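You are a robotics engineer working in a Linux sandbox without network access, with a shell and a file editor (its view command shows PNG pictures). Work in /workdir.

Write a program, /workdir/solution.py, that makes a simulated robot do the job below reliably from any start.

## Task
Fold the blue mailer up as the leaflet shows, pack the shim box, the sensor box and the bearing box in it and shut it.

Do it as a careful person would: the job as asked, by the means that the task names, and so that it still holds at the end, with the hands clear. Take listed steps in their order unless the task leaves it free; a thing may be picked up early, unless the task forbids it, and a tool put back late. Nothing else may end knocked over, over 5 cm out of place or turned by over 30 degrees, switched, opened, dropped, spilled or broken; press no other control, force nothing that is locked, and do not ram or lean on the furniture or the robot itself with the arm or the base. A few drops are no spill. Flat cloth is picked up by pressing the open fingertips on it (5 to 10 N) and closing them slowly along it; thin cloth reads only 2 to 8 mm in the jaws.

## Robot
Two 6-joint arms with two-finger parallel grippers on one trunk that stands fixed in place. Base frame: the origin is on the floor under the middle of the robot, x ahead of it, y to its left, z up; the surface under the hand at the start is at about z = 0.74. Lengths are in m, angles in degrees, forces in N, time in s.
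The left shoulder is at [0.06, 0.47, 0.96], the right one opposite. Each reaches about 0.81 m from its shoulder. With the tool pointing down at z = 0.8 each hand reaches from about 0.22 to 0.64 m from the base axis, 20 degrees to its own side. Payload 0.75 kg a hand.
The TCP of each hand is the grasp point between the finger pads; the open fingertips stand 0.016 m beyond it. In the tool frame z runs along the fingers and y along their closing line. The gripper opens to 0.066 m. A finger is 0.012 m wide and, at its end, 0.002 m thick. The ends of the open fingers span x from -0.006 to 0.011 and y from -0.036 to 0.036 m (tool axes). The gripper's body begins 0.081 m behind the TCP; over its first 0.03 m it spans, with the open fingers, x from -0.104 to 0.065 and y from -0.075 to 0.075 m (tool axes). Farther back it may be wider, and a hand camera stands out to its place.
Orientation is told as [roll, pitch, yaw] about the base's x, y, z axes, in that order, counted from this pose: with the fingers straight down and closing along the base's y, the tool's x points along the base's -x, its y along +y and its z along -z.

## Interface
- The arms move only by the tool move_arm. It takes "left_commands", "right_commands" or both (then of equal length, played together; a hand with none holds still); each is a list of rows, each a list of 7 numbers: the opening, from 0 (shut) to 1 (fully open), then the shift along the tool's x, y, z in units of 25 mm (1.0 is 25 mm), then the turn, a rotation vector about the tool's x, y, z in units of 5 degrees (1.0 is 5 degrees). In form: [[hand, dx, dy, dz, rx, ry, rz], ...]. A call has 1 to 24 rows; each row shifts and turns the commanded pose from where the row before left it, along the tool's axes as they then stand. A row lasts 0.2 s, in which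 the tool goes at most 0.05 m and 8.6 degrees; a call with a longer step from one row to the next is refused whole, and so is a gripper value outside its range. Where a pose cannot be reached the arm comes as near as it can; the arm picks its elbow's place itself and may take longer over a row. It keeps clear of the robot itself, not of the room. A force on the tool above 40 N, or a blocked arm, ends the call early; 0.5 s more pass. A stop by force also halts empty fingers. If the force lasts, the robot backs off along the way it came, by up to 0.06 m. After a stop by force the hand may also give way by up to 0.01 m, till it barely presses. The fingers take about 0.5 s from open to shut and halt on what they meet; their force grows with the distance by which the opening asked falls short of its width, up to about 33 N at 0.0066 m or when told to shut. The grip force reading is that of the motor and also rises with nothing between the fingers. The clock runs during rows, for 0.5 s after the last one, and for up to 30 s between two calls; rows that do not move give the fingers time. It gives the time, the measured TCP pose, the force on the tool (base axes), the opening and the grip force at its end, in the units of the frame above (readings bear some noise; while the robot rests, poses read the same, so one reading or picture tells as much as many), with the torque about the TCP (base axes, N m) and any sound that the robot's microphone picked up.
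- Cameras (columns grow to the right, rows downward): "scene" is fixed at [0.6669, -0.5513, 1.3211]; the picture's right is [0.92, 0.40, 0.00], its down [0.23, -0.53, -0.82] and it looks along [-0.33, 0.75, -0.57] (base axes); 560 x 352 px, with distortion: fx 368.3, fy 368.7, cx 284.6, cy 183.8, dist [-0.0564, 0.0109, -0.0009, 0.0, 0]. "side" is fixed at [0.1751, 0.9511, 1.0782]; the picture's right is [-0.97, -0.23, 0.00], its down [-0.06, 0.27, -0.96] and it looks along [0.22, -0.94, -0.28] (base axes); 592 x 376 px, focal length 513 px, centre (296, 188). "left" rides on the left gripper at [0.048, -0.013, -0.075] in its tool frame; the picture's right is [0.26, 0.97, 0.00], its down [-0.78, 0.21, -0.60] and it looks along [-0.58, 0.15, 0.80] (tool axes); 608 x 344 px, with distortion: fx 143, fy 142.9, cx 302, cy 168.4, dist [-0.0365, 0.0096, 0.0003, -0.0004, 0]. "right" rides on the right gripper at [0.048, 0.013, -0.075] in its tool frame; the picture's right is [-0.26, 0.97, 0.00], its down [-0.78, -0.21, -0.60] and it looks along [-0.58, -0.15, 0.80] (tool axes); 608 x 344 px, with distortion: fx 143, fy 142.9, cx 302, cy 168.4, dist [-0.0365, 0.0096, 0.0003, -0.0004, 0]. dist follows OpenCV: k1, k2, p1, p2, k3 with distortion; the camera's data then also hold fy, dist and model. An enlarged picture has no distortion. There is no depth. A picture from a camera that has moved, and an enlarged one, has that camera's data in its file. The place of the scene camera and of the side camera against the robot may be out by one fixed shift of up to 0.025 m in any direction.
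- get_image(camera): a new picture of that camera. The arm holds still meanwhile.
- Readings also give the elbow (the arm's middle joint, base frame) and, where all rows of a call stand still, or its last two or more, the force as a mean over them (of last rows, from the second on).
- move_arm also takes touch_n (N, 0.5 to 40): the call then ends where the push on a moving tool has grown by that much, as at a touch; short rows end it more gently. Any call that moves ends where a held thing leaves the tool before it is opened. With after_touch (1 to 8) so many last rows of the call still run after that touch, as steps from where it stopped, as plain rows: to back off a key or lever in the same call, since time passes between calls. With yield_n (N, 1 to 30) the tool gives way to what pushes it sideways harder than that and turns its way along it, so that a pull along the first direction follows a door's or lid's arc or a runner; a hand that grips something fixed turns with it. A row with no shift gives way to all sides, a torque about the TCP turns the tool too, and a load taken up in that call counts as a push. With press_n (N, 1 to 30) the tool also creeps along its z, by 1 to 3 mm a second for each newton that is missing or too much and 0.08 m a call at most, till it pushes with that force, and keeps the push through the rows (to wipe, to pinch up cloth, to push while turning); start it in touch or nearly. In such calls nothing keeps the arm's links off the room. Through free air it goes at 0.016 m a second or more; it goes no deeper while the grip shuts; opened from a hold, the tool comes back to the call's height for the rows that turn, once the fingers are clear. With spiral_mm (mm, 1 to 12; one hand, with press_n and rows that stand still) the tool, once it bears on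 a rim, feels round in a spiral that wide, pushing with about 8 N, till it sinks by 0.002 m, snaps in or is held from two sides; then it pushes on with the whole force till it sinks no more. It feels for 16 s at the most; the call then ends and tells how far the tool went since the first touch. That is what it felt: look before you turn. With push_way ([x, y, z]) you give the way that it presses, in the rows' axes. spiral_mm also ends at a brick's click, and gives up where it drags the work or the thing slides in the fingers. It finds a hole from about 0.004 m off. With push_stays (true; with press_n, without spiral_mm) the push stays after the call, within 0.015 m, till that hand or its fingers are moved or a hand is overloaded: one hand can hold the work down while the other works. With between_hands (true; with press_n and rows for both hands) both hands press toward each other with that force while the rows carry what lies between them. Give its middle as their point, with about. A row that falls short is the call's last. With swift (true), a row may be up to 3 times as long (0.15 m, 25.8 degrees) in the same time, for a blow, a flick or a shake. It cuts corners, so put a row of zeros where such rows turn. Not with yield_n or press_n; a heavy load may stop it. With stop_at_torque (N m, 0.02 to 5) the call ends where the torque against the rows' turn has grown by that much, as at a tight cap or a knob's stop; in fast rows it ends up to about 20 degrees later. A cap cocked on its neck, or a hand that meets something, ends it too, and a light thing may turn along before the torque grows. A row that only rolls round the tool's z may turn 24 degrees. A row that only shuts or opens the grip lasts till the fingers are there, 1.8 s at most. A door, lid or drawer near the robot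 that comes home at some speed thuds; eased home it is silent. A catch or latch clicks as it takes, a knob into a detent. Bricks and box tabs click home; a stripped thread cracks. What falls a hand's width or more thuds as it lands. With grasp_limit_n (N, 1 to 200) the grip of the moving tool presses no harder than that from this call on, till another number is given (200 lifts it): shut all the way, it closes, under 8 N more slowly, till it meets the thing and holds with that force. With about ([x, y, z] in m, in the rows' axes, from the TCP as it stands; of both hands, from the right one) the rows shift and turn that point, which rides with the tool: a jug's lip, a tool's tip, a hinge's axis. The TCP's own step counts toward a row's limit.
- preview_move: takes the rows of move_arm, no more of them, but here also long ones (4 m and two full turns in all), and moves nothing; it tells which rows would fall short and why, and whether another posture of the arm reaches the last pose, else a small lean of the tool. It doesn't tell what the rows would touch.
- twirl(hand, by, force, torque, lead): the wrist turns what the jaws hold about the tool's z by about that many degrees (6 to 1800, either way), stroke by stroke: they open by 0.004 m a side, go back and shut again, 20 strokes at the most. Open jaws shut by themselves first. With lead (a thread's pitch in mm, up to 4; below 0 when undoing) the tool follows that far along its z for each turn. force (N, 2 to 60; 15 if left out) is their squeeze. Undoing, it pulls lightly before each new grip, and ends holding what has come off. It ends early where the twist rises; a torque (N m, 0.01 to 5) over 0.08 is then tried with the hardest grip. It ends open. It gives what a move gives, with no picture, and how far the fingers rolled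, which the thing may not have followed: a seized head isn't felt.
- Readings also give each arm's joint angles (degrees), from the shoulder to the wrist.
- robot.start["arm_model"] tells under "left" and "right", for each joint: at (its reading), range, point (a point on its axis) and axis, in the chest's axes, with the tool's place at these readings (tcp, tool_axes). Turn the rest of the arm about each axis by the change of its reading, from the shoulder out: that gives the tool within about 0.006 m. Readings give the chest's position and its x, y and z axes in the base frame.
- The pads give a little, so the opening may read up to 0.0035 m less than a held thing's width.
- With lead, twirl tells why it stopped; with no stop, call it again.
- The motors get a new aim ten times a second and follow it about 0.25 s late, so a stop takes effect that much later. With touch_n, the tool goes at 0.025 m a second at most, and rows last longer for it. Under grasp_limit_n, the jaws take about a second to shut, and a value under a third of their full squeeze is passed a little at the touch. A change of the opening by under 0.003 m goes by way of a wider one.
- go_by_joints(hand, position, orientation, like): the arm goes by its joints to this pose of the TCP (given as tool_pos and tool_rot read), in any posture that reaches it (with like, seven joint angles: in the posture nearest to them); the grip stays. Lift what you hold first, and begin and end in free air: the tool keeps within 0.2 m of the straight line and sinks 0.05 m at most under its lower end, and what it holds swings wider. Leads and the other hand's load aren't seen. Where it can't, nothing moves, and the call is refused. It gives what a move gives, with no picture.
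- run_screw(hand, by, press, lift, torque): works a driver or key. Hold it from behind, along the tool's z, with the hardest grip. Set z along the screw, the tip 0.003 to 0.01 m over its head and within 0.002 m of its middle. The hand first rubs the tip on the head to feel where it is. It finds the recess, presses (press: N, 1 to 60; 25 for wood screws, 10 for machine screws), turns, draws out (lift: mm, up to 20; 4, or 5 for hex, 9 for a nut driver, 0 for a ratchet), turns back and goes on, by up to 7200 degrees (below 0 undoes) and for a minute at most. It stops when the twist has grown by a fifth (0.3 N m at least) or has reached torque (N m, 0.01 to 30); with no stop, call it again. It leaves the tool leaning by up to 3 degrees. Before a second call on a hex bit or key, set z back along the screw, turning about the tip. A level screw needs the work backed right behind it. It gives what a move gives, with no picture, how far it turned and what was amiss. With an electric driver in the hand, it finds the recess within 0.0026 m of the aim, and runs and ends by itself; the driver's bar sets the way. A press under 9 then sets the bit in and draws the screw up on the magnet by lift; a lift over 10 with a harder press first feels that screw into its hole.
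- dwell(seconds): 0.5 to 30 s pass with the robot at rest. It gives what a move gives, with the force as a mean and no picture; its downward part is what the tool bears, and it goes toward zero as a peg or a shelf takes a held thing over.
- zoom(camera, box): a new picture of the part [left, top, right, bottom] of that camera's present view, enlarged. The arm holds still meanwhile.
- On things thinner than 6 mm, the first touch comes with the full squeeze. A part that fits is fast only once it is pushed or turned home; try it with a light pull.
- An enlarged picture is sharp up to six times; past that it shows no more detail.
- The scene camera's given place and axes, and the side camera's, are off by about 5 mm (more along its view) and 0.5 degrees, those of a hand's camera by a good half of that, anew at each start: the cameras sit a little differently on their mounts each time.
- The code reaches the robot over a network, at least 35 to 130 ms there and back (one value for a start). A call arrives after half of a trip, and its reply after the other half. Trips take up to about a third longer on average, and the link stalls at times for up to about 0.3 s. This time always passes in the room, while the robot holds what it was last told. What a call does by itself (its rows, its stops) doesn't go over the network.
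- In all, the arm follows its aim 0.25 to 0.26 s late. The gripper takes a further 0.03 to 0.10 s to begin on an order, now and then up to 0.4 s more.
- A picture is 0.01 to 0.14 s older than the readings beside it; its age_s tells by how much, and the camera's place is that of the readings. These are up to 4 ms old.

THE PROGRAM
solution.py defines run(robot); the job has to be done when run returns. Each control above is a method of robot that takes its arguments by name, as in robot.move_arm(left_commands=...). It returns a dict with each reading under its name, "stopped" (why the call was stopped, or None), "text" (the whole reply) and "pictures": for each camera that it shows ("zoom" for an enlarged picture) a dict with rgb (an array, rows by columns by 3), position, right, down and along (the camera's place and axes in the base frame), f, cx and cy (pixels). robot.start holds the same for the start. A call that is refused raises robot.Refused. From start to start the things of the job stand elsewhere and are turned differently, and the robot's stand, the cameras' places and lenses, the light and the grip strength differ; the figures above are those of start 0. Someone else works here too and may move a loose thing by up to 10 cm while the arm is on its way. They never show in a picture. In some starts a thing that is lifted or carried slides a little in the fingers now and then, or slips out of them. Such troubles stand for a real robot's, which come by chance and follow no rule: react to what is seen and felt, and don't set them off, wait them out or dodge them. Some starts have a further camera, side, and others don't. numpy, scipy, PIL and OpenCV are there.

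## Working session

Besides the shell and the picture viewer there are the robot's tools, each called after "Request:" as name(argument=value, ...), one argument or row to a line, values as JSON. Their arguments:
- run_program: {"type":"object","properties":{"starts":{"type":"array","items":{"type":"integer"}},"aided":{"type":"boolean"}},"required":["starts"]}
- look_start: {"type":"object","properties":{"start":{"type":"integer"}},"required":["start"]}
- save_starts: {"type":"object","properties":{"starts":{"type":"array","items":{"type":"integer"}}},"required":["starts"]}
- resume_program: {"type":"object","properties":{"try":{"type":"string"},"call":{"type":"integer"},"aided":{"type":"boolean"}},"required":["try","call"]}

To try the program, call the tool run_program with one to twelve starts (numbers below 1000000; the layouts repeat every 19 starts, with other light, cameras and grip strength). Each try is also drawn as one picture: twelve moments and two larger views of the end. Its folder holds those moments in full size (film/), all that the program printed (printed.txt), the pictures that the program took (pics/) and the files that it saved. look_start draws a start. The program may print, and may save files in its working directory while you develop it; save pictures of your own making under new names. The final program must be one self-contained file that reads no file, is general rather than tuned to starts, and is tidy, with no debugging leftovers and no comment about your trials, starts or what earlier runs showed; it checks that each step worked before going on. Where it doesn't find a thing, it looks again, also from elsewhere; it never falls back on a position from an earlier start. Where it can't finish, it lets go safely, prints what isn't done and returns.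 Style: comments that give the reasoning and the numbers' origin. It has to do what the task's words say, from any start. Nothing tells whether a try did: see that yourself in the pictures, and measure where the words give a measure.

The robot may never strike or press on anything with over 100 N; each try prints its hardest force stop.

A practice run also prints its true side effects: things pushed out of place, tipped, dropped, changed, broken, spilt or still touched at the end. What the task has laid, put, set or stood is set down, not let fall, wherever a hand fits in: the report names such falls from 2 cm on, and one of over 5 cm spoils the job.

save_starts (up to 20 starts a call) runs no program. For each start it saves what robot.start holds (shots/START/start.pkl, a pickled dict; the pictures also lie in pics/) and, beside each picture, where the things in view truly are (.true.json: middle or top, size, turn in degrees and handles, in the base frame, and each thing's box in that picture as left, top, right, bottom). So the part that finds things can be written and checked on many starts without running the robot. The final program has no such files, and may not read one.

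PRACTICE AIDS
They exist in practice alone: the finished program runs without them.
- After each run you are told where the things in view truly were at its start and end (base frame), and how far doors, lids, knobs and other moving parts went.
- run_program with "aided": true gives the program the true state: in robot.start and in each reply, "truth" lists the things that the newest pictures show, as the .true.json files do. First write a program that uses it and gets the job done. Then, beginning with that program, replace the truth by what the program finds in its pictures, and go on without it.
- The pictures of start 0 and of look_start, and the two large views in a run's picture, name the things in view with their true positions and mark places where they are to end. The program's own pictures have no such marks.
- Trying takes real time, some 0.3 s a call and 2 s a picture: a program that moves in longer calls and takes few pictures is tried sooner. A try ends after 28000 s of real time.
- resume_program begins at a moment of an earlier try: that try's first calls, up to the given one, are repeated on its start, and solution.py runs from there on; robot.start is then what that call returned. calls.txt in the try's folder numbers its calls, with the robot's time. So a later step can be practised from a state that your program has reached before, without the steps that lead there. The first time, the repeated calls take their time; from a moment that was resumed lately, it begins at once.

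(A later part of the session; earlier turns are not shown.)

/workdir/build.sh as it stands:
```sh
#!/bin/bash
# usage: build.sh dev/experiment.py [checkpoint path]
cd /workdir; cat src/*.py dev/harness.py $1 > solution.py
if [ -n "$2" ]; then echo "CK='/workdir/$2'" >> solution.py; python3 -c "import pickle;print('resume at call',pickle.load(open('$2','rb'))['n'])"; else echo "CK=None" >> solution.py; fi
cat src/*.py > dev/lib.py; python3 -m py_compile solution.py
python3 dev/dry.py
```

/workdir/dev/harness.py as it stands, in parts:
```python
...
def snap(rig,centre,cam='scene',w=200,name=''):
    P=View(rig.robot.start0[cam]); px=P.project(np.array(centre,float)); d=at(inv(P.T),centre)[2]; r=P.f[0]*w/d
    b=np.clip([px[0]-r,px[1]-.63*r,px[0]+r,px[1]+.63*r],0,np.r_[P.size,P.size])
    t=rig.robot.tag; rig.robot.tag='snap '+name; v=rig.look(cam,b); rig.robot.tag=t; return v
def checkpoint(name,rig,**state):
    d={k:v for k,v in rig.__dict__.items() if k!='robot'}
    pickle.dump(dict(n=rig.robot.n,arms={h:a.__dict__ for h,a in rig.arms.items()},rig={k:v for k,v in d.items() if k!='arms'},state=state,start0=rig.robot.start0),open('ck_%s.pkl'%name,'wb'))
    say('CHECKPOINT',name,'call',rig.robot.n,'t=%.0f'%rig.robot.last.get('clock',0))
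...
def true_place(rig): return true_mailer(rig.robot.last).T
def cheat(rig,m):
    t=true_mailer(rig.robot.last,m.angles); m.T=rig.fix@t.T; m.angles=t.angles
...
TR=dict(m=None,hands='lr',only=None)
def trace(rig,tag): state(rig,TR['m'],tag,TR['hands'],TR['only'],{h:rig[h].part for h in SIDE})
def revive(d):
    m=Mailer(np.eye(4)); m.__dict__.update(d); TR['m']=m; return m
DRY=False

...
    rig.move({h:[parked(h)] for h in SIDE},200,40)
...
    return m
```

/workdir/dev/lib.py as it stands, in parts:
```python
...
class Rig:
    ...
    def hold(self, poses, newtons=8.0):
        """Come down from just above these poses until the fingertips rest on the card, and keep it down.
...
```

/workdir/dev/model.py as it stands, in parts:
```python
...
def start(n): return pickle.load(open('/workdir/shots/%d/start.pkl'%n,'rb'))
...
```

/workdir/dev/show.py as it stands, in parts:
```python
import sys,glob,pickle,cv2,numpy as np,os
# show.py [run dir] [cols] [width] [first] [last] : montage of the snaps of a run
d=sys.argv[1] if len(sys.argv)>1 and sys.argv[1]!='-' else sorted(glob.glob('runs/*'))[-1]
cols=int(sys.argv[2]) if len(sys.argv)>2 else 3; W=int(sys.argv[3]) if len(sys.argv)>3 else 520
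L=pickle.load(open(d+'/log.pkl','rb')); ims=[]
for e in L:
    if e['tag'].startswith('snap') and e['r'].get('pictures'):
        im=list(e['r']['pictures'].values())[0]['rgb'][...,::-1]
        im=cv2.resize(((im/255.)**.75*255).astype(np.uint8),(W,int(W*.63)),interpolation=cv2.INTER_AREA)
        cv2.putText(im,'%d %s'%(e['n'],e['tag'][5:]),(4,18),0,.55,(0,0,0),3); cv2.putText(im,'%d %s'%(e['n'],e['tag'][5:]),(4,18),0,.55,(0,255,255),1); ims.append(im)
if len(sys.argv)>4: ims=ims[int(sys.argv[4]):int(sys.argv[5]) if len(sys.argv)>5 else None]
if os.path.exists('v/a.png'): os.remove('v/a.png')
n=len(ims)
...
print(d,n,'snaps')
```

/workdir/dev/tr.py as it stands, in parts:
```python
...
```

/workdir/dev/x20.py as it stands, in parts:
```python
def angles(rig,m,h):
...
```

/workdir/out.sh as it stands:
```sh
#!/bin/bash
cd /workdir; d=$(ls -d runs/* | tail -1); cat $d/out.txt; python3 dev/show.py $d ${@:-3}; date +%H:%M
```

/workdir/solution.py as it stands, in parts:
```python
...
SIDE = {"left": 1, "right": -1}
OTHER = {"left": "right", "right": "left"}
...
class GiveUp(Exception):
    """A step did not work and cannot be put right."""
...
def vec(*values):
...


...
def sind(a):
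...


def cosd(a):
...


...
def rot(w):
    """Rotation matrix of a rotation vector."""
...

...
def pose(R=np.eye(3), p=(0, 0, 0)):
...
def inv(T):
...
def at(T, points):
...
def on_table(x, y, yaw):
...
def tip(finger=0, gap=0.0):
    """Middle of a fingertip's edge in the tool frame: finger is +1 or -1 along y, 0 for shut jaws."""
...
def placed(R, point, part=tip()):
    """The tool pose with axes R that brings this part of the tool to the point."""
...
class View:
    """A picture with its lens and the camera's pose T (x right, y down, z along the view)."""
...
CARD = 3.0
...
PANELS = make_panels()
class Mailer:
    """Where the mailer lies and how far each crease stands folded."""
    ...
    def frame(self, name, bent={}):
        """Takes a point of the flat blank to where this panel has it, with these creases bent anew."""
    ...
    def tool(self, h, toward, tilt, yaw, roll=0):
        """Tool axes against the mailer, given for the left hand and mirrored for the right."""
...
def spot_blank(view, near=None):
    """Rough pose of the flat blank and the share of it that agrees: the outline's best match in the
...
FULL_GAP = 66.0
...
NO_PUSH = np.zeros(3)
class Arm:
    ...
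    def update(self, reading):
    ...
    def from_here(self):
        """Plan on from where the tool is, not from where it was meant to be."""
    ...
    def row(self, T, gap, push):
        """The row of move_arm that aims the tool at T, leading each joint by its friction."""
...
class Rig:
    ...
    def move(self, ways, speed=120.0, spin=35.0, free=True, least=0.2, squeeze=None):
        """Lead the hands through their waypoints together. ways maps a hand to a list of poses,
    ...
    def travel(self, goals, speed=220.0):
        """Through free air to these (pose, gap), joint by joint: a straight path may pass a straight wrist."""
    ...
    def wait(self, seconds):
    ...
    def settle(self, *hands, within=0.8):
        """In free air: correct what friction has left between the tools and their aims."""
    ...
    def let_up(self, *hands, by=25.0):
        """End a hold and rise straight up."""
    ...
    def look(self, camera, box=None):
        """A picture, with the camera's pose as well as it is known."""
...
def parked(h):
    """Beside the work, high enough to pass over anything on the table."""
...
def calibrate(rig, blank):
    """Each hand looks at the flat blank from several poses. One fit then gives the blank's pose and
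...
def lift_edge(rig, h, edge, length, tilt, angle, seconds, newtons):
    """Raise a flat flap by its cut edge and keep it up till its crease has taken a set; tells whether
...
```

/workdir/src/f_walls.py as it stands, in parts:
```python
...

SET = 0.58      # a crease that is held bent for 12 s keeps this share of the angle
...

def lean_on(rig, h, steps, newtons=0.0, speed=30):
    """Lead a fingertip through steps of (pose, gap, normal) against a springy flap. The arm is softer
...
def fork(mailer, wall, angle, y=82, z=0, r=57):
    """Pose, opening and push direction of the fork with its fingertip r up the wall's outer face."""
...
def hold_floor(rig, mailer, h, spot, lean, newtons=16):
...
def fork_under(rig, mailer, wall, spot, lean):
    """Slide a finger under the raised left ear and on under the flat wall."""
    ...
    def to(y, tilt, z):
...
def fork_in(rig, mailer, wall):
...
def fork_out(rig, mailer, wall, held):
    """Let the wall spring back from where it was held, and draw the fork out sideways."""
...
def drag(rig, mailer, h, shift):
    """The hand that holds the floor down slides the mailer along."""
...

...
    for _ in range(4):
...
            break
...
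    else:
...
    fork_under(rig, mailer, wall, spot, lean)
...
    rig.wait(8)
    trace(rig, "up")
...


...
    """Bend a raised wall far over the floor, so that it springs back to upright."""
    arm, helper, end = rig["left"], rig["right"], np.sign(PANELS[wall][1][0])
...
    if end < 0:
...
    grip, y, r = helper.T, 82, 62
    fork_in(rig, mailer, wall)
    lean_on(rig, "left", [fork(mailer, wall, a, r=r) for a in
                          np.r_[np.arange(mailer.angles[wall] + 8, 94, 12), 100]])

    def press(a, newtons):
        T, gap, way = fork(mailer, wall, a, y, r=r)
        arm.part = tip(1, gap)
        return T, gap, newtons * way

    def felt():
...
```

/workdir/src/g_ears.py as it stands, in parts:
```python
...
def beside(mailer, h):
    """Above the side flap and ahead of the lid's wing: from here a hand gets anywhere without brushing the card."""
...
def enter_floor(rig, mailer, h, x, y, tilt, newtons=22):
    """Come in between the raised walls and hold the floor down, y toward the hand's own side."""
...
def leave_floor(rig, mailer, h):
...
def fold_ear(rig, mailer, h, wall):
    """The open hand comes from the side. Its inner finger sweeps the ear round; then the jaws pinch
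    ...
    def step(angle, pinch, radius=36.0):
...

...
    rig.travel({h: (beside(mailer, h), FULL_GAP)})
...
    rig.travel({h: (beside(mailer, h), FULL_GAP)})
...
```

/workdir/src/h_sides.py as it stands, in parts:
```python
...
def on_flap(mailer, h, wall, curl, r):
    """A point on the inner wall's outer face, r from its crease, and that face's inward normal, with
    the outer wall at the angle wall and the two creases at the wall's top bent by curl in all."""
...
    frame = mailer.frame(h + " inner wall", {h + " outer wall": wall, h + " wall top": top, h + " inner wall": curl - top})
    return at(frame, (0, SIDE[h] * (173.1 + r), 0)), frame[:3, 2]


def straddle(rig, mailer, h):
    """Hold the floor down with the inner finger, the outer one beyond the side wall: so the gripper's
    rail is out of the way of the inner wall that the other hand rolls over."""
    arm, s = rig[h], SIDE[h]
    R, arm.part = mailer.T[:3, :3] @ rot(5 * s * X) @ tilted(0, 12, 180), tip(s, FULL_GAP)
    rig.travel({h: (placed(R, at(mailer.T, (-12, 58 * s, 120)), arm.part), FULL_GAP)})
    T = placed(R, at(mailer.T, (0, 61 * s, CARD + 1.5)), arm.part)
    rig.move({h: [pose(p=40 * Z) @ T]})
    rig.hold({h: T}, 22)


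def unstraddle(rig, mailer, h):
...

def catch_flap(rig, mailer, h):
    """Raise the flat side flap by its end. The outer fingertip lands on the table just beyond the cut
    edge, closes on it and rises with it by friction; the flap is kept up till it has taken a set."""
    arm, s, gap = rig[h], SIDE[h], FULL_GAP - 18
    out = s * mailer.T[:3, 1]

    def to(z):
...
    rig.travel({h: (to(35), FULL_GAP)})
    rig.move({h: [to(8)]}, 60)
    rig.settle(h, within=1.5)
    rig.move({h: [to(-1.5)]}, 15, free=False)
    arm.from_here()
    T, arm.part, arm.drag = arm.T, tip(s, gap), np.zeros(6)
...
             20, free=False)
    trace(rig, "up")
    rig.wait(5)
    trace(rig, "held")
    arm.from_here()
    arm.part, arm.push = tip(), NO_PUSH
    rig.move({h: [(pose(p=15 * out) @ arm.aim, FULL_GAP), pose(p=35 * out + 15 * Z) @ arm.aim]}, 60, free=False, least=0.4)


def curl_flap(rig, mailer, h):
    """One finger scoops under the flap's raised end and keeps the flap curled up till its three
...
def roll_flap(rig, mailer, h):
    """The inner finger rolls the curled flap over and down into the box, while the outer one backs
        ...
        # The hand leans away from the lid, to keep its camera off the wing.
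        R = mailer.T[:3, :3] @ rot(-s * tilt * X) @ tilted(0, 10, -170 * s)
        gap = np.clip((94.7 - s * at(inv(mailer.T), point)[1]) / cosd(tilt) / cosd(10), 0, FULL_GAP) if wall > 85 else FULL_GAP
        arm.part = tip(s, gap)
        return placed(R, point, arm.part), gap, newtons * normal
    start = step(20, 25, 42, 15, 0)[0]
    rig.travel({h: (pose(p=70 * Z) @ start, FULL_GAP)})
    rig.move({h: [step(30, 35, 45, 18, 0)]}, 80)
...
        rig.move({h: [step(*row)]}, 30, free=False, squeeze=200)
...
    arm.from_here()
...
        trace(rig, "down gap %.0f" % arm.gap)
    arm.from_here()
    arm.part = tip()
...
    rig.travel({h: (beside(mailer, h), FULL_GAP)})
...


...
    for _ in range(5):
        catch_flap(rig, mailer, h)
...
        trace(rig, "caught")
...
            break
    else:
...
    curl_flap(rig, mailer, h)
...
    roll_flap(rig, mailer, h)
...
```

```bash
cd /workdir; python3 - <<'E'
s=open('src/f_walls.py').read()
a=s.index('def overbend')
s=s[:a]+'''def raise_wall(rig, mailer, wall):
    """Lift the wall's left ear, get a finger under it and keep the wall upright till it has taken a set."""
    end = np.sign(PANELS[wall][1][0])
    spot, lean = {1: ((5, -10), (5, 30, -85)), -1: ((15, -40), (-45, 24, -178))}[end]
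    rig.travel({"left": (placed(mailer.tool("left", -90, 10, 0), at(mailer.T, (92 * end, 170, 130))), FULL_GAP),
                "right": (placed(mailer.tool("right", *lean), at(mailer.T, (-20, -150, 140))), 0)})
    for _ in range(4):
        if lift_edge(rig, "left", mailer.T @ pose(rot(90 * Z), (92 * end, 142.5, 0)), 52.5, None, 24, 5, 5.5):
            break
        survey(rig, mailer)
    else:
        raise GiveUp("the ear of the %s would not lift" % wall)
    trace(rig, "lifted")
    fork_under(rig, mailer, wall, spot, lean)
    lean_on(rig, "left", [fork(mailer, wall, a) for a in (12, 25, 40, 52, 64, 76, 82)])
    rig.wait(8)
    trace(rig, "up")
    fork_out(rig, mailer, wall, 84)
    drag(rig, mailer, "right", WORK[:3, 3] - mailer.T[:3, 3])
    rig.let_up("right", by=40)


def overbend(rig, mailer, wall, angle):
    """Bend a raised wall far over the floor, so that it springs back to upright."""
    arm, helper, end = rig["left"], rig["right"], np.sign(PANELS[wall][1][0])
    spot, lean = {1: ((-38, -15), (0, 47, -90)), -1: ((28, -81), (-90, 49, -88))}[end]
    if end < 0:
        rig.move({"right": [pose(p=mailer.T[:3, :3] @ (-25, -90, 60)) @ helper.aim]})
        rig.travel({"right": (placed(mailer.tool("right", *lean), at(mailer.T, (5, -130, 80))), 0)})
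    hold_floor(rig, mailer, "right", spot, lean, 24)
    grip, y, r = helper.T, 82, 62
    fork_in(rig, mailer, wall)
    lean_on(rig, "left", [fork(mailer, wall, a, r=r) for a in
                          np.r_[np.arange(mailer.angles[wall] + 8, 94, 12), 100]])

    def press(a, newtons):
        T, gap, way = fork(mailer, wall, a, y, r=r)
        arm.part = tip(1, gap)
        return T, gap, newtons * way

    def felt():
        """The wall's angle from the fingertip's place; the finger meets the front wall 5 mm ahead of its tip."""
        x, _, z = at(inv(mailer.T @ pose(p=(56.5 * end, 0, CARD / 2))) @ arm.T, arm.part)
        return np.degrees(np.arctan2(z, x * end) + (2 if end > 0 else -2) / np.hypot(x, z))
    newtons = 6.0
    for a in (110, 122, 134, 143) + (angle,) * 8:
        rig.move({"left": [press(a - 2, newtons)]}, 15, 10, free=False)
        rig.wait(1.5 if a < angle else 2.5)
        mailer.T, grip = pose(p=(at(helper.T, tip()) - at(grip, tip())) * (1, 1, 0)) @ mailer.T, helper.T
        trace(rig, "F%.1f felt %.0f" % (newtons, felt()))
        newtons = float(np.clip(newtons + 0.6 * (a - felt()) + 2.5 * (a < angle), 5, 28))
    held = felt()
    rig.move({"left": [press(135, 6), press(122, 3)]}, 45, 30, free=False)
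    fork_out(rig, mailer, wall, held)
    rig.let_up("right")
'''
s=s.replace('SET = 0.58      # a crease that is held bent for 12 s keeps this share of the angle','SET = 0.58      # a crease that is held bent for 12 s keeps this share of the angle\nWORK = on_table(402, 3, 0)')
s=s.replace('''        trace(rig, "lean F%.1f" % newtons)\n''','')
open('src/f_walls.py','w').write(s)

s=open('src/g_ears.py').read()
s=s.replace('''        trace(rig, "sweep %d" % a)\n''','').replace('''        trace(rig, "pinch %d gap %.0f" % (a, arm.gap))\n''','').replace('''    snap(rig, at(mailer.T, (0, 60 * s, 50)), "scene", 170)\n''','').replace('''    trace(rig, "released")\n''','')
s+='''

def fold_ears(rig, mailer, h):
    """The other hand holds the floor; for the front ear its finger leans back as a stop for the wall."""
    other = OTHER[h]
    enter_floor(rig, mailer, other, -4, -10, 16)
    point = at(rig[other].aim, tip())
    rig.move({other: [placed(mailer.tool(other, 0, 26, -180), point)]}, free=False)
    trace(rig, "stop")
    fold_ear(rig, mailer, h, "front wall")
    rig.travel({h: (beside(mailer, h), FULL_GAP)})
    rig.move({other: [placed(mailer.tool(other, 0, 16, -180), point)]}, free=False)
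    trace(rig, "front")
    fold_ear(rig, mailer, h, "back wall")
    rig.travel({h: (beside(mailer, h), FULL_GAP)})
    leave_floor(rig, mailer, other)
'''
open('src/g_ears.py','w').write(s)

s=open('src/h_sides.py').read()
a=s.index('def hold_lid'); b=s.index('def catch_flap'); s=s[:a]+s[b:]
s=s.replace('top = np.interp(curl, (0, 40, 105, 180), (0, 20, 80, 90))','top = np.interp(curl, (0, 40, 90, 110, 150, 163, 172, 180), (0, 24, 62, 68, 92, 90, 74, 72))')
a=s.index('    def to(z):\n        return placed(mailer.tool(h, -90, 12, 0)'); b=s.index('    trace(rig, "up")')
s=s[:a]+'''    def to(z):
        return placed(mailer.tool(h, -90, 10, 0), at(mailer.T, (0, s * 248.5, z)), tip(s, FULL_GAP))
    rig.travel({h: (to(35), FULL_GAP)})
    rig.move({h: [to(8)]}, 60)
    rig.settle(h, within=1.5)
    rig.move({h: [to(-1.5)]}, 15, free=False)
    arm.from_here()
    T, arm.part, arm.drag = arm.T, tip(s, gap), np.zeros(6)
    low = pose(p=-9 * sind(10) * Z) @ T
    rig.move({h: [(T, FULL_GAP, -6 * Z), (low, gap, -6 * Z - 4 * out), low, low, low]}, free=False, squeeze=200)
    trace(rig, "closed")
    rig.move({h: [(pose(p=z * Z) @ low, gap, -4 * out) for z in (0, 1, 2.5, 5)]}, free=False, least=0.6)
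    trace(rig, "first")
    rig.move({h: [(pose(p=79 * (sind(a) * Z - (1 - cosd(a)) * out)) @ low, gap, -4 * out) for a in range(8, 45, 4)]},
             20, free=False)
'''+s[b:]
a=s.index('    for row in ((50, 46, 42')
s=s[:a]+'''    for row in ((56, 50, 50, 20, 0), (66, 60, 52, 22, 1), (80, 72, 52, 22, 1.5), (89, 90, 52, 22, 2), (90, 110, 52, 18, 2),
                (90, 130, 57, 12, 2), (90, 150, 63, 5, 1), (90, 162, 65, 1, 0), (90, 172, 65, 0, 0), (90, 180, 65, 0, 0)):
        rig.move({h: [step(*row)]}, 30, free=False, squeeze=200)
        trace(rig, "roll %s gap %.0f" % (row[:2], arm.gap))
    arm.from_here()
    T, rig.heard = arm.aim, ""
    rig.move({h: [(T, 0)] * 3}, free=False, squeeze=10)
    for drop in (3, 6, 9):
        rig.move({h: [(pose(p=-drop * Z) @ T, 0, -8 * Z)] * 2}, 20, free=False)
        trace(rig, "down gap %.0f" % arm.gap)
    arm.from_here()
    arm.part = tip()
    rig.move({h: [(arm.aim, 26, NO_PUSH)] * 3}, free=False, squeeze=200)
    rig.move({h: [pose(p=95 * Z) @ arm.aim]}, 60)
    rig.travel({h: (beside(mailer, h), FULL_GAP)})
    mailer.angles.update({h + " outer wall": 90, h + " wall top": 82, h + " inner wall": 98})
    return "click" in rig.heard


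def fold_side(rig, mailer, h):
    straddle(rig, mailer, OTHER[h])
    for _ in range(5):
        catch_flap(rig, mailer, h)
        mailer.angles.update({h + " wall top": 5, h + " inner wall": 8})
        survey(rig, mailer)
        trace(rig, "caught")
        if at(inv(mailer.T) @ mailer.frame(h + " inner wall"), (0, 245 * SIDE[h], 0))[2] > 7:
            break
    else:
        raise GiveUp("the %s flap would not lift" % h)
    curl_flap(rig, mailer, h)
    mailer.angles.update({h + " outer wall": 50, h + " wall top": 31, h + " inner wall": 11})
    survey(rig, mailer)
    trace(rig, "curled")
    roll_flap(rig, mailer, h)
    unstraddle(rig, mailer, OTHER[h])
'''
s=s.replace('''    trace(rig, "scoop %s" % (step,))\n''','')
open('src/h_sides.py','w').write(s)
s=open('dev/harness.py').read()
s+='''
def survey(rig,m,cams=('scene','left','right')):
    t=rig.robot.tag; rig.robot.tag='survey'
    for c in cams: rig.look(c); rig.robot.log[-1]['prior']=(m.T.copy(),dict(m.angles))
    rig.robot.tag=t; cheat(rig,m)
def ck(name,rig,m): trace(rig,name); checkpoint(name,rig,m=m.__dict__)
def opening(rig):
    blank=spot_blank(View(rig.robot.start['pictures']['scene']))[0]
    rig.move({h:[parked(h)] for h in SIDE},200,40)
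    blank=calibrate(rig,blank) if not DRY else blank; m=revive(Mailer(blank).__dict__); rig.look('scene'); rig.fix=blank@inv(true_place(rig))
    return m
'''
open('dev/harness.py','w').write(s)
E
grep -n "def experiment" -A22 runs/022_start1/solution.py | cut -c1-200
cat > dev/x24.py <<'E'
def experiment(rig,m):
    m=revive(m); TR['only']='F B lid'
    for W in ('back wall','front wall'):
        raise_wall(rig,m,W); survey(rig,m); ck(W[0]+'45',rig,m)
        overbend(rig,m,W,151); m.angles['lid']=-12; survey(rig,m); ck(W[0]+'90',rig,m)
    rig.move({'right':[pose(p=m.T[:3,:3]@vec(-25,-70,40))@rig['right'].aim]})
    rig.travel({h:(beside(m,h),66) for h in SIDE}); survey(rig,m); TR['only']='F B lid Lfe Lbe Rfe Rbe'
    for h in SIDE: fold_ears(rig,m,h); survey(rig,m); ck('ears_'+h,rig,m)
    for h in SIDE:
        N=h[0].upper(); TR['only']='F B %sout %stop %sin'%(N,N,N); TR['hands']=h[0]
        fold_side(rig,m,h); survey(rig,m); ck('side_'+h,rig,m)
E
./build.sh dev/x24.py runs/022_start1/ck_shifted.pkl
```

```text
779:def experiment(rig):
780-    v=View(rig.robot.start['pictures']['scene']); T,_=spot_blank(v)
781-    rig.move({h:[parked(h)] for h in SIDE},200,40)
782-    T=calibrate(rig,T)
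783-    m=Mailer(T); rig.fix=T@inv(true_place(rig)); say(rig.fix[:2,3],heading(rig.fix))
784-    checkpoint('cal',rig,T=T)
785-    shift_blank(rig,m,on_table(345,0,0),[(0,150),(45,150),(90,115),(185,110)])
786-    say('shifted',m.T[:2,3],heading(m.T)); cheat(rig,m); say('true',m.T[:2,3],heading(m.T))
787-    rig.move({h:[parked(h)] for h in SIDE},200,40); views(rig,'flat')
788-    checkpoint('shifted',rig,m=m.__dict__)
789-    for h in SIDE:
790-        o=OTHER[h]; s=SIDE[h]; cheat(rig,m)
791-        grip=placed(m.tool(o,-70,22,-20),at(m.T,(0,-50*s,CARD+1)))
792-        rig.move({o:[(pose(p=60*Z)@grip,0)]},200,50); rig.hold({o:grip},8)
793-        for name,A,B in (('fe',(-94,145.8),(-129.3,110.5)),('be',(129.3,110.5),(94,145.8)),('wing',(215,138),(165,138)),('in',(21,251.3),(55,217.3))):
794-            if s<0: A,B=(B[0],-B[1]),(A[0],-A[1])
795-            if name=='wing' and s<0: pass
796-            for force in (8,15):
797-                cheat(rig,m); say(h,name,force)
798-                T0,tips=pinch_edges(rig,m,h,A,B,0,force)
799-                rig[h].from_here(); rig.move({h:[pose(p=12*Z)@T0]},15,free=False); tips('up')
800-                if force==8: snap(rig,at(m.T,(*A,10)),'scene',100,h+name)
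801-                rig.move({h:[(pose(p=12*Z)@T0,66)]},free=False,least=.4); rig.move({h:[pose(p=50*Z)@T0]})
resume at call 37
dry: 574 s fork_out:802 l f+1/Lfe 1,f+1/Lbe 3; raise_wall:834 r tip+1/floor -2; overbend:869 r tip-1/floor -5,tip+1/floor -5,f-1/Rbe 1; hold_floor:771 r rail/Rwing -5,tip-1/floor -5,tip+1/floor -5; hold_floor:770 r rail/Rwing -9; fork_in:793 l f+1/Lfe 1; experiment:1194 r rail/Rwing 1; enter_floor:885 r tip+1/floor -2,tip-1/floor -2,f+1/F 4; fold_ear:912 l rail/plate 6; fold_ear:918 l f+1/o_rail -13,f-1/o_rail -4,camera/o_rail 7; fold_ear:921 l f+1/o_rail -13,f-1/o_rail -4,camera/o_rail 7; leave_floor:889 r tip+1/floor -2,tip-1/floor -2,f+1/F 4; enter_floor:885 l tip-1/floor -2,tip+1/floor -2,f-1/F 4; fold_ear:918 r f-1/o_rail -13,f+1/o_rail -4,camera/o_rail 7; fold_ear:921 r f-1/o_rail -13,f+1/o_rail -4,camera/o_rail 7; leave_floor:889 l tip+1/floor -2,tip-1/floor -2,f+1/F 4; straddle:961 r tip-1/floor -2; roll_flap:1043 l rail/o_rail 0; roll_flap:1047 l rail/o_rail 9; roll_flap:1049 l rail/o_rail 9; roll_flap:1053 l rail/o_rail 9; roll_flap:1054 l rail/Lin -35,tip-1/Lout -3,f-1/Lin 2; roll_flap:1043 r rail/o_rail 1; roll_flap:1047 r rail/o_rail 9; roll_flap:1049 r rail/o_rail 9; roll_flap:1053 r rail/o_rail 9; roll_flap:1054 r rail/Rin -23,f+1/Rin 1,rail/o_rail 9
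```

```bash
cd /workdir; python3 - <<'E'
s=open('src/f_walls.py').read()
s=s.replace('''    if end < 0:
        rig.move({"right": [pose(p=mailer.T[:3, :3] @ (-25, -90, 60)) @ helper.aim]})
        rig.travel({"right": (placed(mailer.tool("right", *lean), at(mailer.T, (5, -130, 80))), 0)})
    hold_floor(rig, mailer, "right", spot, lean, 24)
''','''    if end < 0:
        # The helper's rail has to pass under the lid's wing.
        R = mailer.tool("right", *lean)
        rig.move({"right": [pose(p=mailer.T[:3, :3] @ (-30, -110, 50)) @ helper.aim]})
        rig.travel({"right": (placed(R, at(mailer.T, (-10, -150, 70))), 0)})
        rig.move({"right": [placed(R, at(mailer.T, (15, -125, 16)))]})
        rig.hold({"right": placed(R, at(mailer.T, (*spot, CARD + 1.5)))}, 24)
    else:
        hold_floor(rig, mailer, "right", spot, lean, 24)
''').replace('((28, -81), (-90, 49, -88))','((26, -81), (-90, 50, -88))')
s=s.replace('''    fork_out(rig, mailer, wall, held)
    rig.let_up("right")
''','''    fork_out(rig, mailer, wall, held)
    rig.let_up("right", by=10)
    rig.move({"right": [pose(p=mailer.T[:3, :3] @ way) @ helper.aim
                        for way in {1: [(-10, -30, 40)], -1: [(-10, -50, 5), (-40, -80, 70)]}[end]]})
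''')
open('src/f_walls.py','w').write(s)
s=open('src/g_ears.py').read()
s=s.replace('enter_floor(rig, mailer, other, -4, -10, 16)','enter_floor(rig, mailer, other, -4, 28, 16)')
open('src/g_ears.py','w').write(s)
s=open('src/h_sides.py').read()
s=s.replace('rot(5 * s * X)','rot(8 * s * X)')
s=s.replace('''    rig.move({h: [pose(p=95 * Z) @ arm.aim]}, 60)
    rig.travel({h: (beside(mailer, h), FULL_GAP)})
    mailer.angles.update({h + " outer wall": 90, h + " wall top": 82, h + " inner wall": 98})
''','''    mailer.angles.update({h + " outer wall": 90, h + " wall top": 82, h + " inner wall": 98})
    rig.move({h: [pose(p=mailer.T[:3, :3] @ (-12, 0, 100)) @ arm.aim]}, 60)
    rig.travel({h: (beside(mailer, h), FULL_GAP)})
''')
open('src/h_sides.py','w').write(s)
s=open('dev/x24.py').read()
s=s.replace("    rig.move({'right':[pose(p=m.T[:3,:3]@vec(-25,-70,40))@rig['right'].aim]})\n","")
open('dev/x24.py','w').write(s)
E
./build.sh dev/x24.py runs/022_start1/ck_shifted.pkl
```

```text
resume at call 37
dry: 575 s fork_out:802 l f+1/Lfe -3,f+1/Lbe 3; raise_wall:834 r tip+1/floor -2; overbend:874 r tip+1/floor -3,f+1/floor 4; overbend:847 r tip-1/floor -5,tip+1/floor -5,f-1/Rout 2; fork_in:793 l f+1/Lfe 3; enter_floor:892 r tip+1/floor -2,tip-1/floor -2,f+1/F 4; fold_ear:919 l rail/plate 6; leave_floor:896 r tip+1/floor -2,tip-1/floor -2,f-1/F 4; enter_floor:892 l tip+1/floor -2,tip-1/floor -2,f+1/F 4; leave_floor:896 l tip+1/floor -2,tip-1/floor -2,f+1/F 4; straddle:968 r tip-1/floor -2; roll_flap:1050 l rail/o_rail -6; roll_flap:1054 l rail/o_rail 3; roll_flap:1056 l rail/o_rail 3; roll_flap:1060 l rail/o_rail 3; roll_flap:1062 l rail/o_rail 3; unstraddle:972 r tip-1/floor -2; straddle:968 l tip+1/floor -2; roll_flap:1050 r rail/o_rail -6; roll_flap:1054 r rail/o_rail 3; roll_flap:1056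 r rail/o_rail 3; roll_flap:1060 r rail/o_rail 3; roll_flap:1062 r rail/o_rail 3; unstraddle:972 l tip+1/floor -2
```

```bash
cd /workdir; sed -i 's/rot(8 \* s \* X)/rot(4 * s * X)/; s/(0, 61 \* s, CARD + 1.5)/(0, 65 * s, CARD + 1.5)/; s/(-12, 58 \* s, 120)/(-12, 62 * s, 120)/' src/h_sides.py; ./build.sh dev/x24.py runs/022_start1/ck_shifted.pkl | grep -o "roll_flap.*"
```

```text
roll_flap:1050 l rail/o_rail 6; unstraddle:972 r tip-1/floor -2; straddle:968 l tip+1/floor -2; roll_flap:1050 r rail/o_rail 6; unstraddle:972 l tip+1/floor -2
```

Request:
resume_program(
  try="022_start1",
  call=37,
  aided=true,
)

```text
start 1: the program ran to its end; ended at 151 s after 65 calls; force stops 1, the hardest at 40 N; side effects: spares box is still touched; spares box back is still touched; picture: runs/064_start1/film.png
truly, at the start (base frame, m): blue mailer middle [0.298, -0.024, 0.741], turned -61.0 degrees; shim box middle [0.337, 0.45, 0.748], turned 135.0 degrees; blue mailer inside top [0.301, -0.022, 0.743], turned -61.0 degrees; sensor box middle [0.496, 0.313, 0.748], turned 99.0 degrees; bearing box middle [0.226, -0.379, 0.748], turned 143.0 degrees; blue mailer left lid wing middle [0.407, 0.16, 0.741], turned to 0.0 degrees (shut 90.0, open 0.0); blue mailer left back ear middle [0.323, 0.121, 0.741], turned to 0.0 degrees (shut 90.0, open 0.0); blue mailer right outer wall middle [0.36, -0.138, 0.741], turned to -0.0 degrees (shut 90.0, open 0.0); blue mailer right wall top middle [0.379, -0.173, 0.741], turned to 0.0 degrees (shut 90.0, open 0.0); blue mailer right front ear middle [0.272, -0.169, 0.741], turned to -0.0 degrees (shut 90.0, open 0.0); blue mailer right back ear middle [0.433, -0.081, 0.741], turned to 0.0 degrees (shut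 90.0, open 0.0); blue mailer left inner wall middle [0.198, 0.16, 0.741], turned to 0.0 degrees (shut 90.0, open 0.0); blue mailer right inner wall middle [0.398, -0.207, 0.741], turned to 0.0 degrees (shut 90.0, open 0.0); blue mailer front wall middle [0.216, -0.068, 0.741], turned to -0.0 degrees (shut 90.0, open 0.0); blue mailer left wall top middle [0.216, 0.125, 0.741], turned to 0.0 degrees (shut 90.0, open 0.0); blue mailer back wall middle [0.379, 0.021, 0.741], turned to -0.0 degrees (shut 90.0, open 0.0)
truly, at the end (base frame, m): blue mailer middle [0.4, 0.001, 0.741], turned -84.0 degrees; shim box middle [0.337, 0.45, 0.748], turned 135.0 degrees; blue mailer inside top [0.404, 0.001, 0.743], turned -84.0 degrees; sensor box middle [0.503, 0.223, 0.748], turned 98.0 degrees; bearing box middle [0.226, -0.379, 0.748], turned 143.0 degrees; blue mailer front wall middle [0.308, -0.009, 0.742], turned to 0.1 degrees (shut 90.0, open 0.0); blue mailer left back ear middle [0.426, 0.12, 0.772], turned to 2.1 degrees (shut 90.0, open 0.0); blue mailer left lid wing middle [0.383, 0.109, 0.853], turned to 0.3 degrees (shut 90.0, open 0.0); blue mailer left outer wall middle [0.386, 0.13, 0.741], turned to -0.0 degrees (shut 90.0, open 0.0); blue mailer left wall top middle [0.382, 0.17, 0.742], turned to 1.1 degrees (shut 90.0, open 0.0); blue mailer back wall middle [0.439, 0.005, 0.774], turned to 119.2 degrees (shut 90.0, open 0.0); blue mailer lid middle [0.395, 0.0, 0.853], turned to -0.4 degrees (shut 90.0, open 0.0); blue mailer left front ear middle [0.297, 0.105, 0.742], turned to 0.1 degrees (shut 90.0, open 0.0); blue mailer right front ear middle [0.322, -0.124, 0.742], turned to 0.8 degrees (shut 90.0, open 0.0); blue mailer left inner wall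 middle [0.378, 0.209, 0.742], turned to 0.0 degrees (shut 90.0, open 0.0); blue mailer right outer wall middle [0.415, -0.128, 0.742], turned to 0.3 degrees (shut 90.0, open 0.0)
truly, parts that move: blue mailer left lid wing turns from 90 (shut) to 0 (open) degrees: 0 at the start, 0 to 0.4 on the way, 0.3 at the end; blue mailer left back ear turns from 90 (shut) to 0 (open) degrees: 0 at the start, 0 to 24.7 on the way, 2.1 at the end; blue mailer right outer wall turns from 90 (shut) to 0 (open) degrees: -0 at the start, -0 to 0.3 on the way, 0.3 at the end; blue mailer right wall top turns from 90 (shut) to 0 (open) degrees: 0 at the start, 0 to 0.3 on the way, 0.2 at the end; blue mailer right front ear turns from 90 (shut) to 0 (open) degrees: -0 at the start, -0 to 0.8 on the way, 0.8 at the end; blue mailer right back ear turns from 90 (shut) to 0 (open) degrees: 0 at the start, 0 to 0.1 on the way, 0.1 at the end; blue mailer left inner wall turns from 90 (shut) to 0 (open) degrees: 0 at the start, 0 to 0 on the way, 0 at the end; blue mailer right inner wall turns from 90 (shut) to 0 (open) degrees: 0 at the start, 0 to 0 on the way, -0 at the end
```

```bash
cd /workdir; ./out.sh 2 | cut -c1-160
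```

```text
lifted t90 l[94 121 28] e[-1 0 0] r[-18 -138 139] e[1 -5 1] M(338,-12,1 y3 t0) B=0 lid=0
up t122 l[55 88 54] e[10 0 3] r[4 -8 2] e[1 2 0] M(337,-14,0 y2 t0) F=0 B=93 lid=0
b45 t131 l[17 168 134] e[-1 -1 0] r[1 -11 37] e[2 4 6] M(403,0,0 y5 t0) F=0 B=41
CHECKPOINT b45 call 88 t=131
F6.0 felt 109 t150 l[40 83 61] e[2 -2 0] r[-40 -18 3] e[4 2 0] M(401,0,1 y6 t0) F=0 B=107 lid=-1
   [102] TEXT stops so far: 1, the hardest at 40 N
   [102] TEXT stopped in row 5 (right hand): the force on the tool passed its limit at 40 N (the readings are from after the stop); the commanded pose is now th
Traceback (most recent call last):
  File "solution.py", line 1139, in run
    try: experiment(rig,**state)
         ~~~~~~~~~~^^^^^^^^^^^^^
  File "solution.py", line 1200, in experiment
    overbend(rig,m,W,151); m.angles['lid']=-12; survey(rig,m); ck(W[0]+'90',rig,m)
    ~~~~~~~~^^^^^^^^^^^^^
  File "solution.py", line 866, in overbend
    rig.move({"left": [press(a - 2, newtons)]}, 15, 10, free=False)
    ~~~~~~~~^^^^^^^^^^^^^^^^^^^^^^^^^^^^^^^^^^^^^^^^^^^^^^^^^^^^^^^
  File "solution.py", line 551, in move
    raise GiveUp("a move was stopped: %s" % (reading["stopped"] or "out of reach"))
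<run_path>.GiveUp: a move was stopped: stopped in row 5 (right hand): the force on the tool passed its limit at 40 N (the readings are from after the stop); the

runs/064_start1 0 snaps
13:09
```

```bash
cd /workdir; python3 dev/tr.py - 74 102 r | cut -c1-150; python3 dev/tr.py runs/044_start1 78 112 r | cut -c1-130 | awk 'NR%3==0'
```

```text
74 t104.9 r[4. -7.7 2.5] e[-0. 1.1 0.1] F[4 5 15] g0 M(338,-13,0 y2 t0) B=4 lid=-5 Lbe=25
75 t106.5 r[4.1 -7.6 2.5] e[0.2 1.5 0.1] F[4 4 16] g0 M(338,-14,0 y2 t0) B=21 Lbe=18
76 t108.0 r[4.1 -7.6 2.5] e[0. 1.9 0.1] F[2 4 16] g0 M(338,-14,0 y2 t0) B=36 Lbe=14
77 t109.4 r[4.1 -7.7 2.5] e[0.3 2.1 0.1] F[4 4 16] g0 M(338,-14,0 y2 t0) B=49 Lbe=13
78 t110.6 r[3.9 -7.9 2.5] e[0.5 2.1 0.1] F[2 2 16] g0 M(337,-14,0 y2 t0) B=66 Lbe=12
79 t112.0 r[4. -7.6 2.5] e[0.6 2.1 0.1] F[2 3 15] g0 M(337,-14,0 y2 t0) B=86 Lbe=12
80 t112.9 r[3.6 -7.9 2.4] e[1. 2.3 0.2] F[2 2 15] g0 M(337,-14,0 y2 t0) B=92 Lbe=12
81 t121.5 r[3.7 -7.9 2.4] e[1.4 2.4 0.2] F[2 2 16] g0 M(337,-14,0 y2 t0) B=93 Lbe=12
82 t123.9 r[3.7 -7.7 2.4] e[1.4 2.4 0.2] F[2 3 15] g0 M(337,-14,0 y2 t0) B=49 Lbe=11
83 t126.6 r[3.7 -7.9 2.4] e[1.4 2.5 0.2] F[2 1 15] g0 M(337,-14,0 y2 t0) B=47 Lbe=11
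84 t129.2 r[3.5 -7.9 2.7] e[0.7 -3.8 -0.3] F[-12 -7 19] g0 M(402,0,0 y5 t0) B=41 Lbe=11
85 t130.6 r[0.9 -11.5 37.2] e[1.6 3.7 5.5] F[1 2 -6] g0 M(403,0,0 y5 t0) B=41 Lbe=11
89 t132.5 r[-38.1 -13.3 43.3] e[0.1 -1.7 1.2] F[3 10 -6] g0 M(403,0,0 y5 t0) B=41 Lbe=11
90 t133.7 r[-37.7 -15.9 12.2] e[-0.3 0.9 -0.7] F[-4 -7 4] g0 M(403,0,0 y5 t0) B=41 Lbe=11
91 t134.9 r[-37.9 -16.2 2.9] e[-0.1 1.2 -0.9] F[-3 -7 6] g0 M(403,0,0 y5 t0) B=41 Lbe=11
92 t135.8 r[-40.6 -17.6 2.7] e[2.7 1.4 0.1] F[3 2 24] g0 M(403,0,0 y5 t0) B=41 Lbe=11
93 t137.6 r[-40.7 -17.7 2.7] e[2.7 1.5 0.1] F[3 1 24] g0 M(403,0,0 y5 t0) B=41 Lbe=11
94 t140.2 r[-40.6 -17.7 2.7] e[2.8 1.5 0.2] F[3 2 24] g0 M(403,0,0 y5 t0) B=41 lid=-1 Lbe=11
95 t141.6 r[-40.6 -17.7 2.8] e[2.8 1.5 0.1] F[2 1 25] g0 M(403,0,0 y5 t0) B=47 lid=-1 Lbe=11
96 t142.7 r[-40.6 -17.5 2.8] e[2.8 1.5 0.1] F[3 1 25] g0 M(403,0,0 y5 t0) B=60 lid=-1 Lbe=11
97 t143.9 r[-40.6 -17.7 2.8] e[2.8 1.5 0.1] F[2 2 24] g0 M(402,0,0 y5 t0) B=70 lid=-1 Lbe=11
98 t145.1 r[-40.4 -17.6 2.8] e[2.8 1.5 0.1] F[2 1 25] g0 M(402,0,0 y5 t0) B=82 lid=-1 Lbe=11
99 t146.4 r[-40.6 -17.6 2.8] e[2.9 1.4 0.1] F[3 1 25] g0 M(402,0,0 y5 t0) B=95 lid=-1 Lbe=11
100 t147.6 r[-40.4 -18. 2.8] e[3.5 1.6 0.1] F[1 0 28] g0 M(401,0,1 y6 t0) B=106 lid=-1 Lbe=11 Lout=-1 Ltop=1
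101 t149.7 r[-40.4 -18. 2.9] e[3.6 1.6 -0. ] F[2 2 25] g0 M(401,0,1 y6 t0) B=107 lid=-1 Lbe=9 Lout=-1 Ltop=1
102 t151.3 r[-40.5 -17.5 3. ] e[4.3 0.7 -0.1] F[0 4 1] g0 M(400,1,0 y6 t0) B=119 Lbe=2 Ltop=1 Rfe=1
80 t126.1 r[-36.9 -15. 3. ] e[-1.2 -0.1 -1. ] F[-3 -8 5] g0 M(402,8,0 y5 t0) B=41 Lbe=12
83 t131.4 r[-39.2 -16.4 2.7] e[2.4 1.4 0.3] F[2 2 18] g0 M(402,7,0 y5 t0) B=41 Lbe=12
86 t135.1 r[-39.3 -16.4 2.7] e[2.4 1.4 0.3] F[1 2 20] g0 M(402,7,0 y5 t0) B=70 Lbe=12
89 t138.8 r[-39.3 -16.4 2.7] e[3.4 1.2 0.3] F[0 -1 22] g0 M(401,8,1 y6 t0) B=104 Lbe=12 Lout=-1 Ltop=1
92 t144.5 r[-39.5 -16.6 2.5] e[4.1 1.4 0.5] F[0 1 21] g0 M(400,8,0 y6 t0) B=128 Lbe=1 Ltop=1 Rfe=1
95 t149.9 r[-39.4 -16.7 2.5] e[4.1 1.4 0.5] F[1 0 21] g0 M(400,8,0 y6 t0) B=135 lid=-7 Lbe=-1 Ltop=1 Rfe=1
98 t155.2 r[-39.3 -16.7 2.5] e[4.1 1.4 0.5] F[-1 1 20] g0 M(400,8,0 y6 t0) B=138 lid=-13 Lbe=-6 Ltop=1 Rfe=1
101 t158.8 r[-39.2 -16.6 2.5] e[4.2 1.3 0.5] F[1 0 21] g0 M(399,8,0 y6 t0) B=142 lid=-19 Lbe=-13 Ltop=1 Rfe=1
104 t163.7 r[-39.3 -16.7 2.5] e[4.4 1.2 0.5] F[0 0 23] g0 M(399,9,0 y6 t0) B=143 lid=-22 Lbe=-18 Ltop=1 Rfe=1
107 t167.4 r[-39.3 -16.6 2.5] e[4.5 1.1 0.5] F[0 0 22] g0 M(399,9,0 y6 t0) B=144 lid=-24 Lbe=-20 Ltop=1 Rfe=1
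111 t172.8 r[-39.4 -16.5 2.3] e[4.6 1.1 0.7] F[0 -1 22] g0 M(399,9,0 y7 t0) B=82 lid=-10 Lbe=-6 Ltop=1 Rfe=1
```

```bash
cd /workdir; sed -i 's/hold_floor(rig, mailer, "right", spot, lean, 24)/hold_floor(rig, mailer, "right", spot, lean, 19)/; s/CARD + 1.5)))}, 24)/CARD + 1.5)))}, 22)/' src/f_walls.py; python3 - <<'E'
s=open('/workdir/dev/x24.py').read()
s=s.replace("        raise_wall(rig,m,W); survey(rig,m); ck(W[0]+'45',rig,m)","        if m.angles[W]<20: raise_wall(rig,m,W); survey(rig,m); ck(W[0]+'45',rig,m)").replace("        overbend(rig,m,W,151);","        if m.angles[W]<75: overbend(rig,m,W,151);").replace("fold_ears(rig,m,h); survey(rig,m); ck('ears_'+h,rig,m)","\n        if m.angles[h+' back ear']<60: fold_ears(rig,m,h); survey(rig,m); ck('ears_'+h,rig,m)").replace("        fold_side(rig,m,h);","        if m.angles[h+' outer wall']<80: fold_side(rig,m,h);")
open('/workdir/dev/x24.py','w').write(s)
E
./build.sh dev/x24.py runs/064_start1/ck_b45.pkl | cut -c1-100
```

```text
resume at call 88
dry: 527 s hold_floor:771 r tip+1/floor -3,tip-1/floor -2; fork_out:802 l f+1/Lfe -1; raise_wall:834
```

Request:
resume_program(
  try="064_start1",
  call=88,
  aided=true,
)

```text
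start 1: the program ran to its end; ended at 230 s after 58 calls; force stops 1, the hardest at 40 N; side effects: spares box is still touched; picture: runs/065_start1/film.png
truly, at the start (base frame, m): blue mailer middle [0.298, -0.024, 0.741], turned -61.0 degrees; shim box middle [0.337, 0.45, 0.748], turned 135.0 degrees; blue mailer inside top [0.301, -0.022, 0.743], turned -61.0 degrees; sensor box middle [0.496, 0.313, 0.748], turned 99.0 degrees; bearing box middle [0.226, -0.379, 0.748], turned 143.0 degrees; blue mailer left lid wing middle [0.407, 0.16, 0.741], turned to 0.0 degrees (shut 90.0, open 0.0); blue mailer left back ear middle [0.323, 0.121, 0.741], turned to 0.0 degrees (shut 90.0, open 0.0); blue mailer right outer wall middle [0.36, -0.138, 0.741], turned to -0.0 degrees (shut 90.0, open 0.0); blue mailer right wall top middle [0.379, -0.173, 0.741], turned to 0.0 degrees (shut 90.0, open 0.0); blue mailer right front ear middle [0.272, -0.169, 0.741], turned to -0.0 degrees (shut 90.0, open 0.0); blue mailer right back ear middle [0.433, -0.081, 0.741], turned to 0.0 degrees (shut 90.0, open 0.0); blue mailer left inner wall middle [0.198, 0.16, 0.741], turned to 0.0 degrees (shut 90.0, open 0.0); blue mailer right inner wall middle [0.398, -0.207, 0.741], turned to 0.0 degrees (shut 90.0, open 0.0); blue mailer front wall middle [0.216, -0.068, 0.741], turned to -0.0 degrees (shut 90.0, open 0.0); blue mailer left wall top middle [0.216, 0.125, 0.741], turned to 0.0 degrees (shut 90.0, open 0.0); blue mailer back wall middle [0.379, 0.021, 0.741], turned to -0.0 degrees (shut 90.0, open 0.0)
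truly, at the end (base frame, m): blue mailer middle [0.398, 0.002, 0.741], turned -82.0 degrees; shim box middle [0.337, 0.45, 0.748], turned 135.0 degrees; blue mailer inside top [0.402, 0.003, 0.743], turned -82.0 degrees; sensor box middle [0.503, 0.222, 0.748], turned 98.0 degrees; bearing box middle [0.226, -0.379, 0.748], turned 143.0 degrees; blue mailer left front ear middle [0.291, 0.104, 0.745], turned to 8.4 degrees (shut 90.0, open 0.0); blue mailer back wall middle [0.458, 0.011, 0.778], turned to 83.2 degrees (shut 90.0, open 0.0); blue mailer right outer wall middle [0.416, -0.126, 0.742], turned to 0.0 degrees (shut 90.0, open 0.0); blue mailer right back ear middle [0.482, -0.1, 0.775], turned to -20.7 degrees (shut 90.0, open 0.0); blue mailer left outer wall middle [0.38, 0.131, 0.742], turned to 0.0 degrees (shut 90.0, open 0.0); blue mailer left wall top middle [0.374, 0.171, 0.742], turned to 0.9 degrees (shut 90.0, open 0.0); blue mailer front wall middle [0.306, -0.01, 0.742], turned to 0.1 degrees (shut 90.0, open 0.0); blue mailer left inner wall middle [0.369, 0.21, 0.742], turned to -0.0 degrees (shut 90.0, open 0.0); blue mailer right front ear middle [0.323, -0.124, 0.742], turned to 0.8 degrees (shut 90.0, open 0.0); blue mailer right wall top middle [0.421, -0.166, 0.742], turned to 0.2 degrees (shut 90.0, open 0.0); blue mailer lid middle [0.483, 0.014, 0.865], turned to -15.4 degrees (shut 90.0, open 0.0)
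truly, parts that move: blue mailer left lid wing turns from 90 (shut) to 0 (open) degrees: 0 at the start, 0 to 0.4 on the way, 0.3 at the end; blue mailer left back ear turns from 90 (shut) to 0 (open) degrees: 0 at the start, -34.9 to 24.7 on the way, -17.8 at the end; blue mailer right outer wall turns from 90 (shut) to 0 (open) degrees: -0 at the start, -0 to 0.3 on the way, 0 at the end; blue mailer right wall top turns from 90 (shut) to 0 (open) degrees: 0 at the start, 0 to 0.3 on the way, 0.2 at the end; blue mailer right front ear turns from 90 (shut) to 0 (open) degrees: -0 at the start, -0 to 0.9 on the way, 0.8 at the end; blue mailer right back ear turns from 90 (shut) to 0 (open) degrees: 0 at the start, -20.7 to 0.1 on the way, -20.7 at the end; blue mailer left inner wall turns from 90 (shut) to 0 (open) degrees: 0 at the start, 0 to 0 on the way, -0 at the end; blue mailer right inner wall turns from 90 (shut) to 0 (open) degrees: 0 at the start, 0 to 0 on the way, -0 at the end
```

```bash
cd /workdir; ./out.sh 2 | cut -c1-160
```

```text
F6.0 felt 110 t150 l[39 83 61] e[2 -2 0] r[-40 -17 3] e[4 1 0] M(401,0,1 y6 t0) F=0 B=108 lid=-1
F8.7 felt 132 t153 l[20 82 48] e[10 -2 8] r[-40 -17 3] e[4 1 0] M(400,1,0 y6 t0) F=0 B=132 lid=-1
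F5.1 felt 133 t157 l[20 82 48] e[-1 -1 1] r[-40 -17 3] e[4 1 0] M(400,1,0 y6 t0) F=0 B=133 lid=-3
F8.4 felt 136 t160 l[18 82 45] e[-5 -1 -3] r[-40 -17 3] e[4 1 0] M(400,1,0 y6 t0) F=0 B=135 lid=-7
F15.1 felt 141 t165 l[13 81 41] e[-6 -1 -7] r[-40 -17 3] e[5 1 0] M(400,1,0 y6 t0) F=0 B=140 lid=-17
F21.0 felt 145 t169 l[11 81 38] e[-3 -1 -3] r[-40 -17 2] e[5 1 1] M(399,1,0 y7 t0) F=0 B=144 lid=-24
F24.6 felt 149 t172 l[9 81 36] e[0 -2 -1] r[-40 -17 3] e[6 0 0] M(398,2,0 y7 t0) F=0 B=148 lid=-29
F26.1 felt 150 t176 l[8 82 34] e[2 -2 0] r[-40 -17 3] e[6 0 0] M(398,3,0 y8 t0) F=0 B=149 lid=-32
F26.4 felt 151 t180 l[8 82 34] e[2 -2 1] r[-40 -17 2] e[6 0 1] M(397,3,0 y8 t0) F=0 B=150 lid=-33
F26.5 felt 151 t184 l[8 82 34] e[2 -2 1] r[-40 -17 2] e[7 -1 1] M(397,3,0 y8 t0) F=0 B=150 lid=-34
F26.4 felt 151 t188 l[8 82 34] e[3 -3 1] r[-40 -17 2] e[7 -1 1] M(397,4,0 y8 t0) F=0 B=150 lid=-34
F26.1 felt 152 t192 l[8 82 34] e[3 -3 1] r[-41 -17 3] e[7 -1 0] M(397,4,0 y8 t0) F=0 B=150 lid=-34
b90 t199 l[47 172 133] e[0 -1 2] r[-50 -47 53] e[-2 1 0] M(397,4,0 y8 t0) F=0 B=86
CHECKPOINT b90 call 131 t=199
lifted t220 l[-92 118 28] e[-1 0 1] r[-18 -149 143] e[-1 1 -3] M(398,2,1 y8 t0) F=0
   [146] TEXT stops so far: 1, the hardest at 40 N
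   [146] TEXT stopped in row 5 (left hand): the force on the tool passed its limit at 40 N (the readings are from after the stop); the commanded pose is now the
Traceback (most recent call last):
  File "solution.py", line 1139, in run
    try: experiment(rig,**state)
         ~~~~~~~~~~^^^^^^^^^^^^^
  File "solution.py", line 1199, in experiment
    if m.angles[W]<20: raise_wall(rig,m,W); survey(rig,m); ck(W[0]+'45',rig,m)
                       ~~~~~~~~~~^^^^^^^^^
  File "solution.py", line 828, in raise_wall
    fork_under(rig, mailer, wall, spot, lean)
    ~~~~~~~~~~^^^^^^^^^^^^^^^^^^^^^^^^^^^^^^^
  File "solution.py", line 784, in fork_under
    rig.move({"left": [fork(mailer, wall, 0, 125, 3, 52)[0],
    ~~~~~~~~^^^^^^^^^^^^^^^^^^^^^^^^^^^^^^^^^^^^^^^^^^^^^^^^
  File "solution.py", line 551, in move
    raise GiveUp("a move was stopped: %s" % (reading["stopped"] or "out of reach"))
<run_path>.GiveUp: a move was stopped: stopped in row 5 (left hand): the force on the tool passed its limit at 40 N (the readings are from after the stop); the 

runs/065_start1 0 snaps
13:15
```

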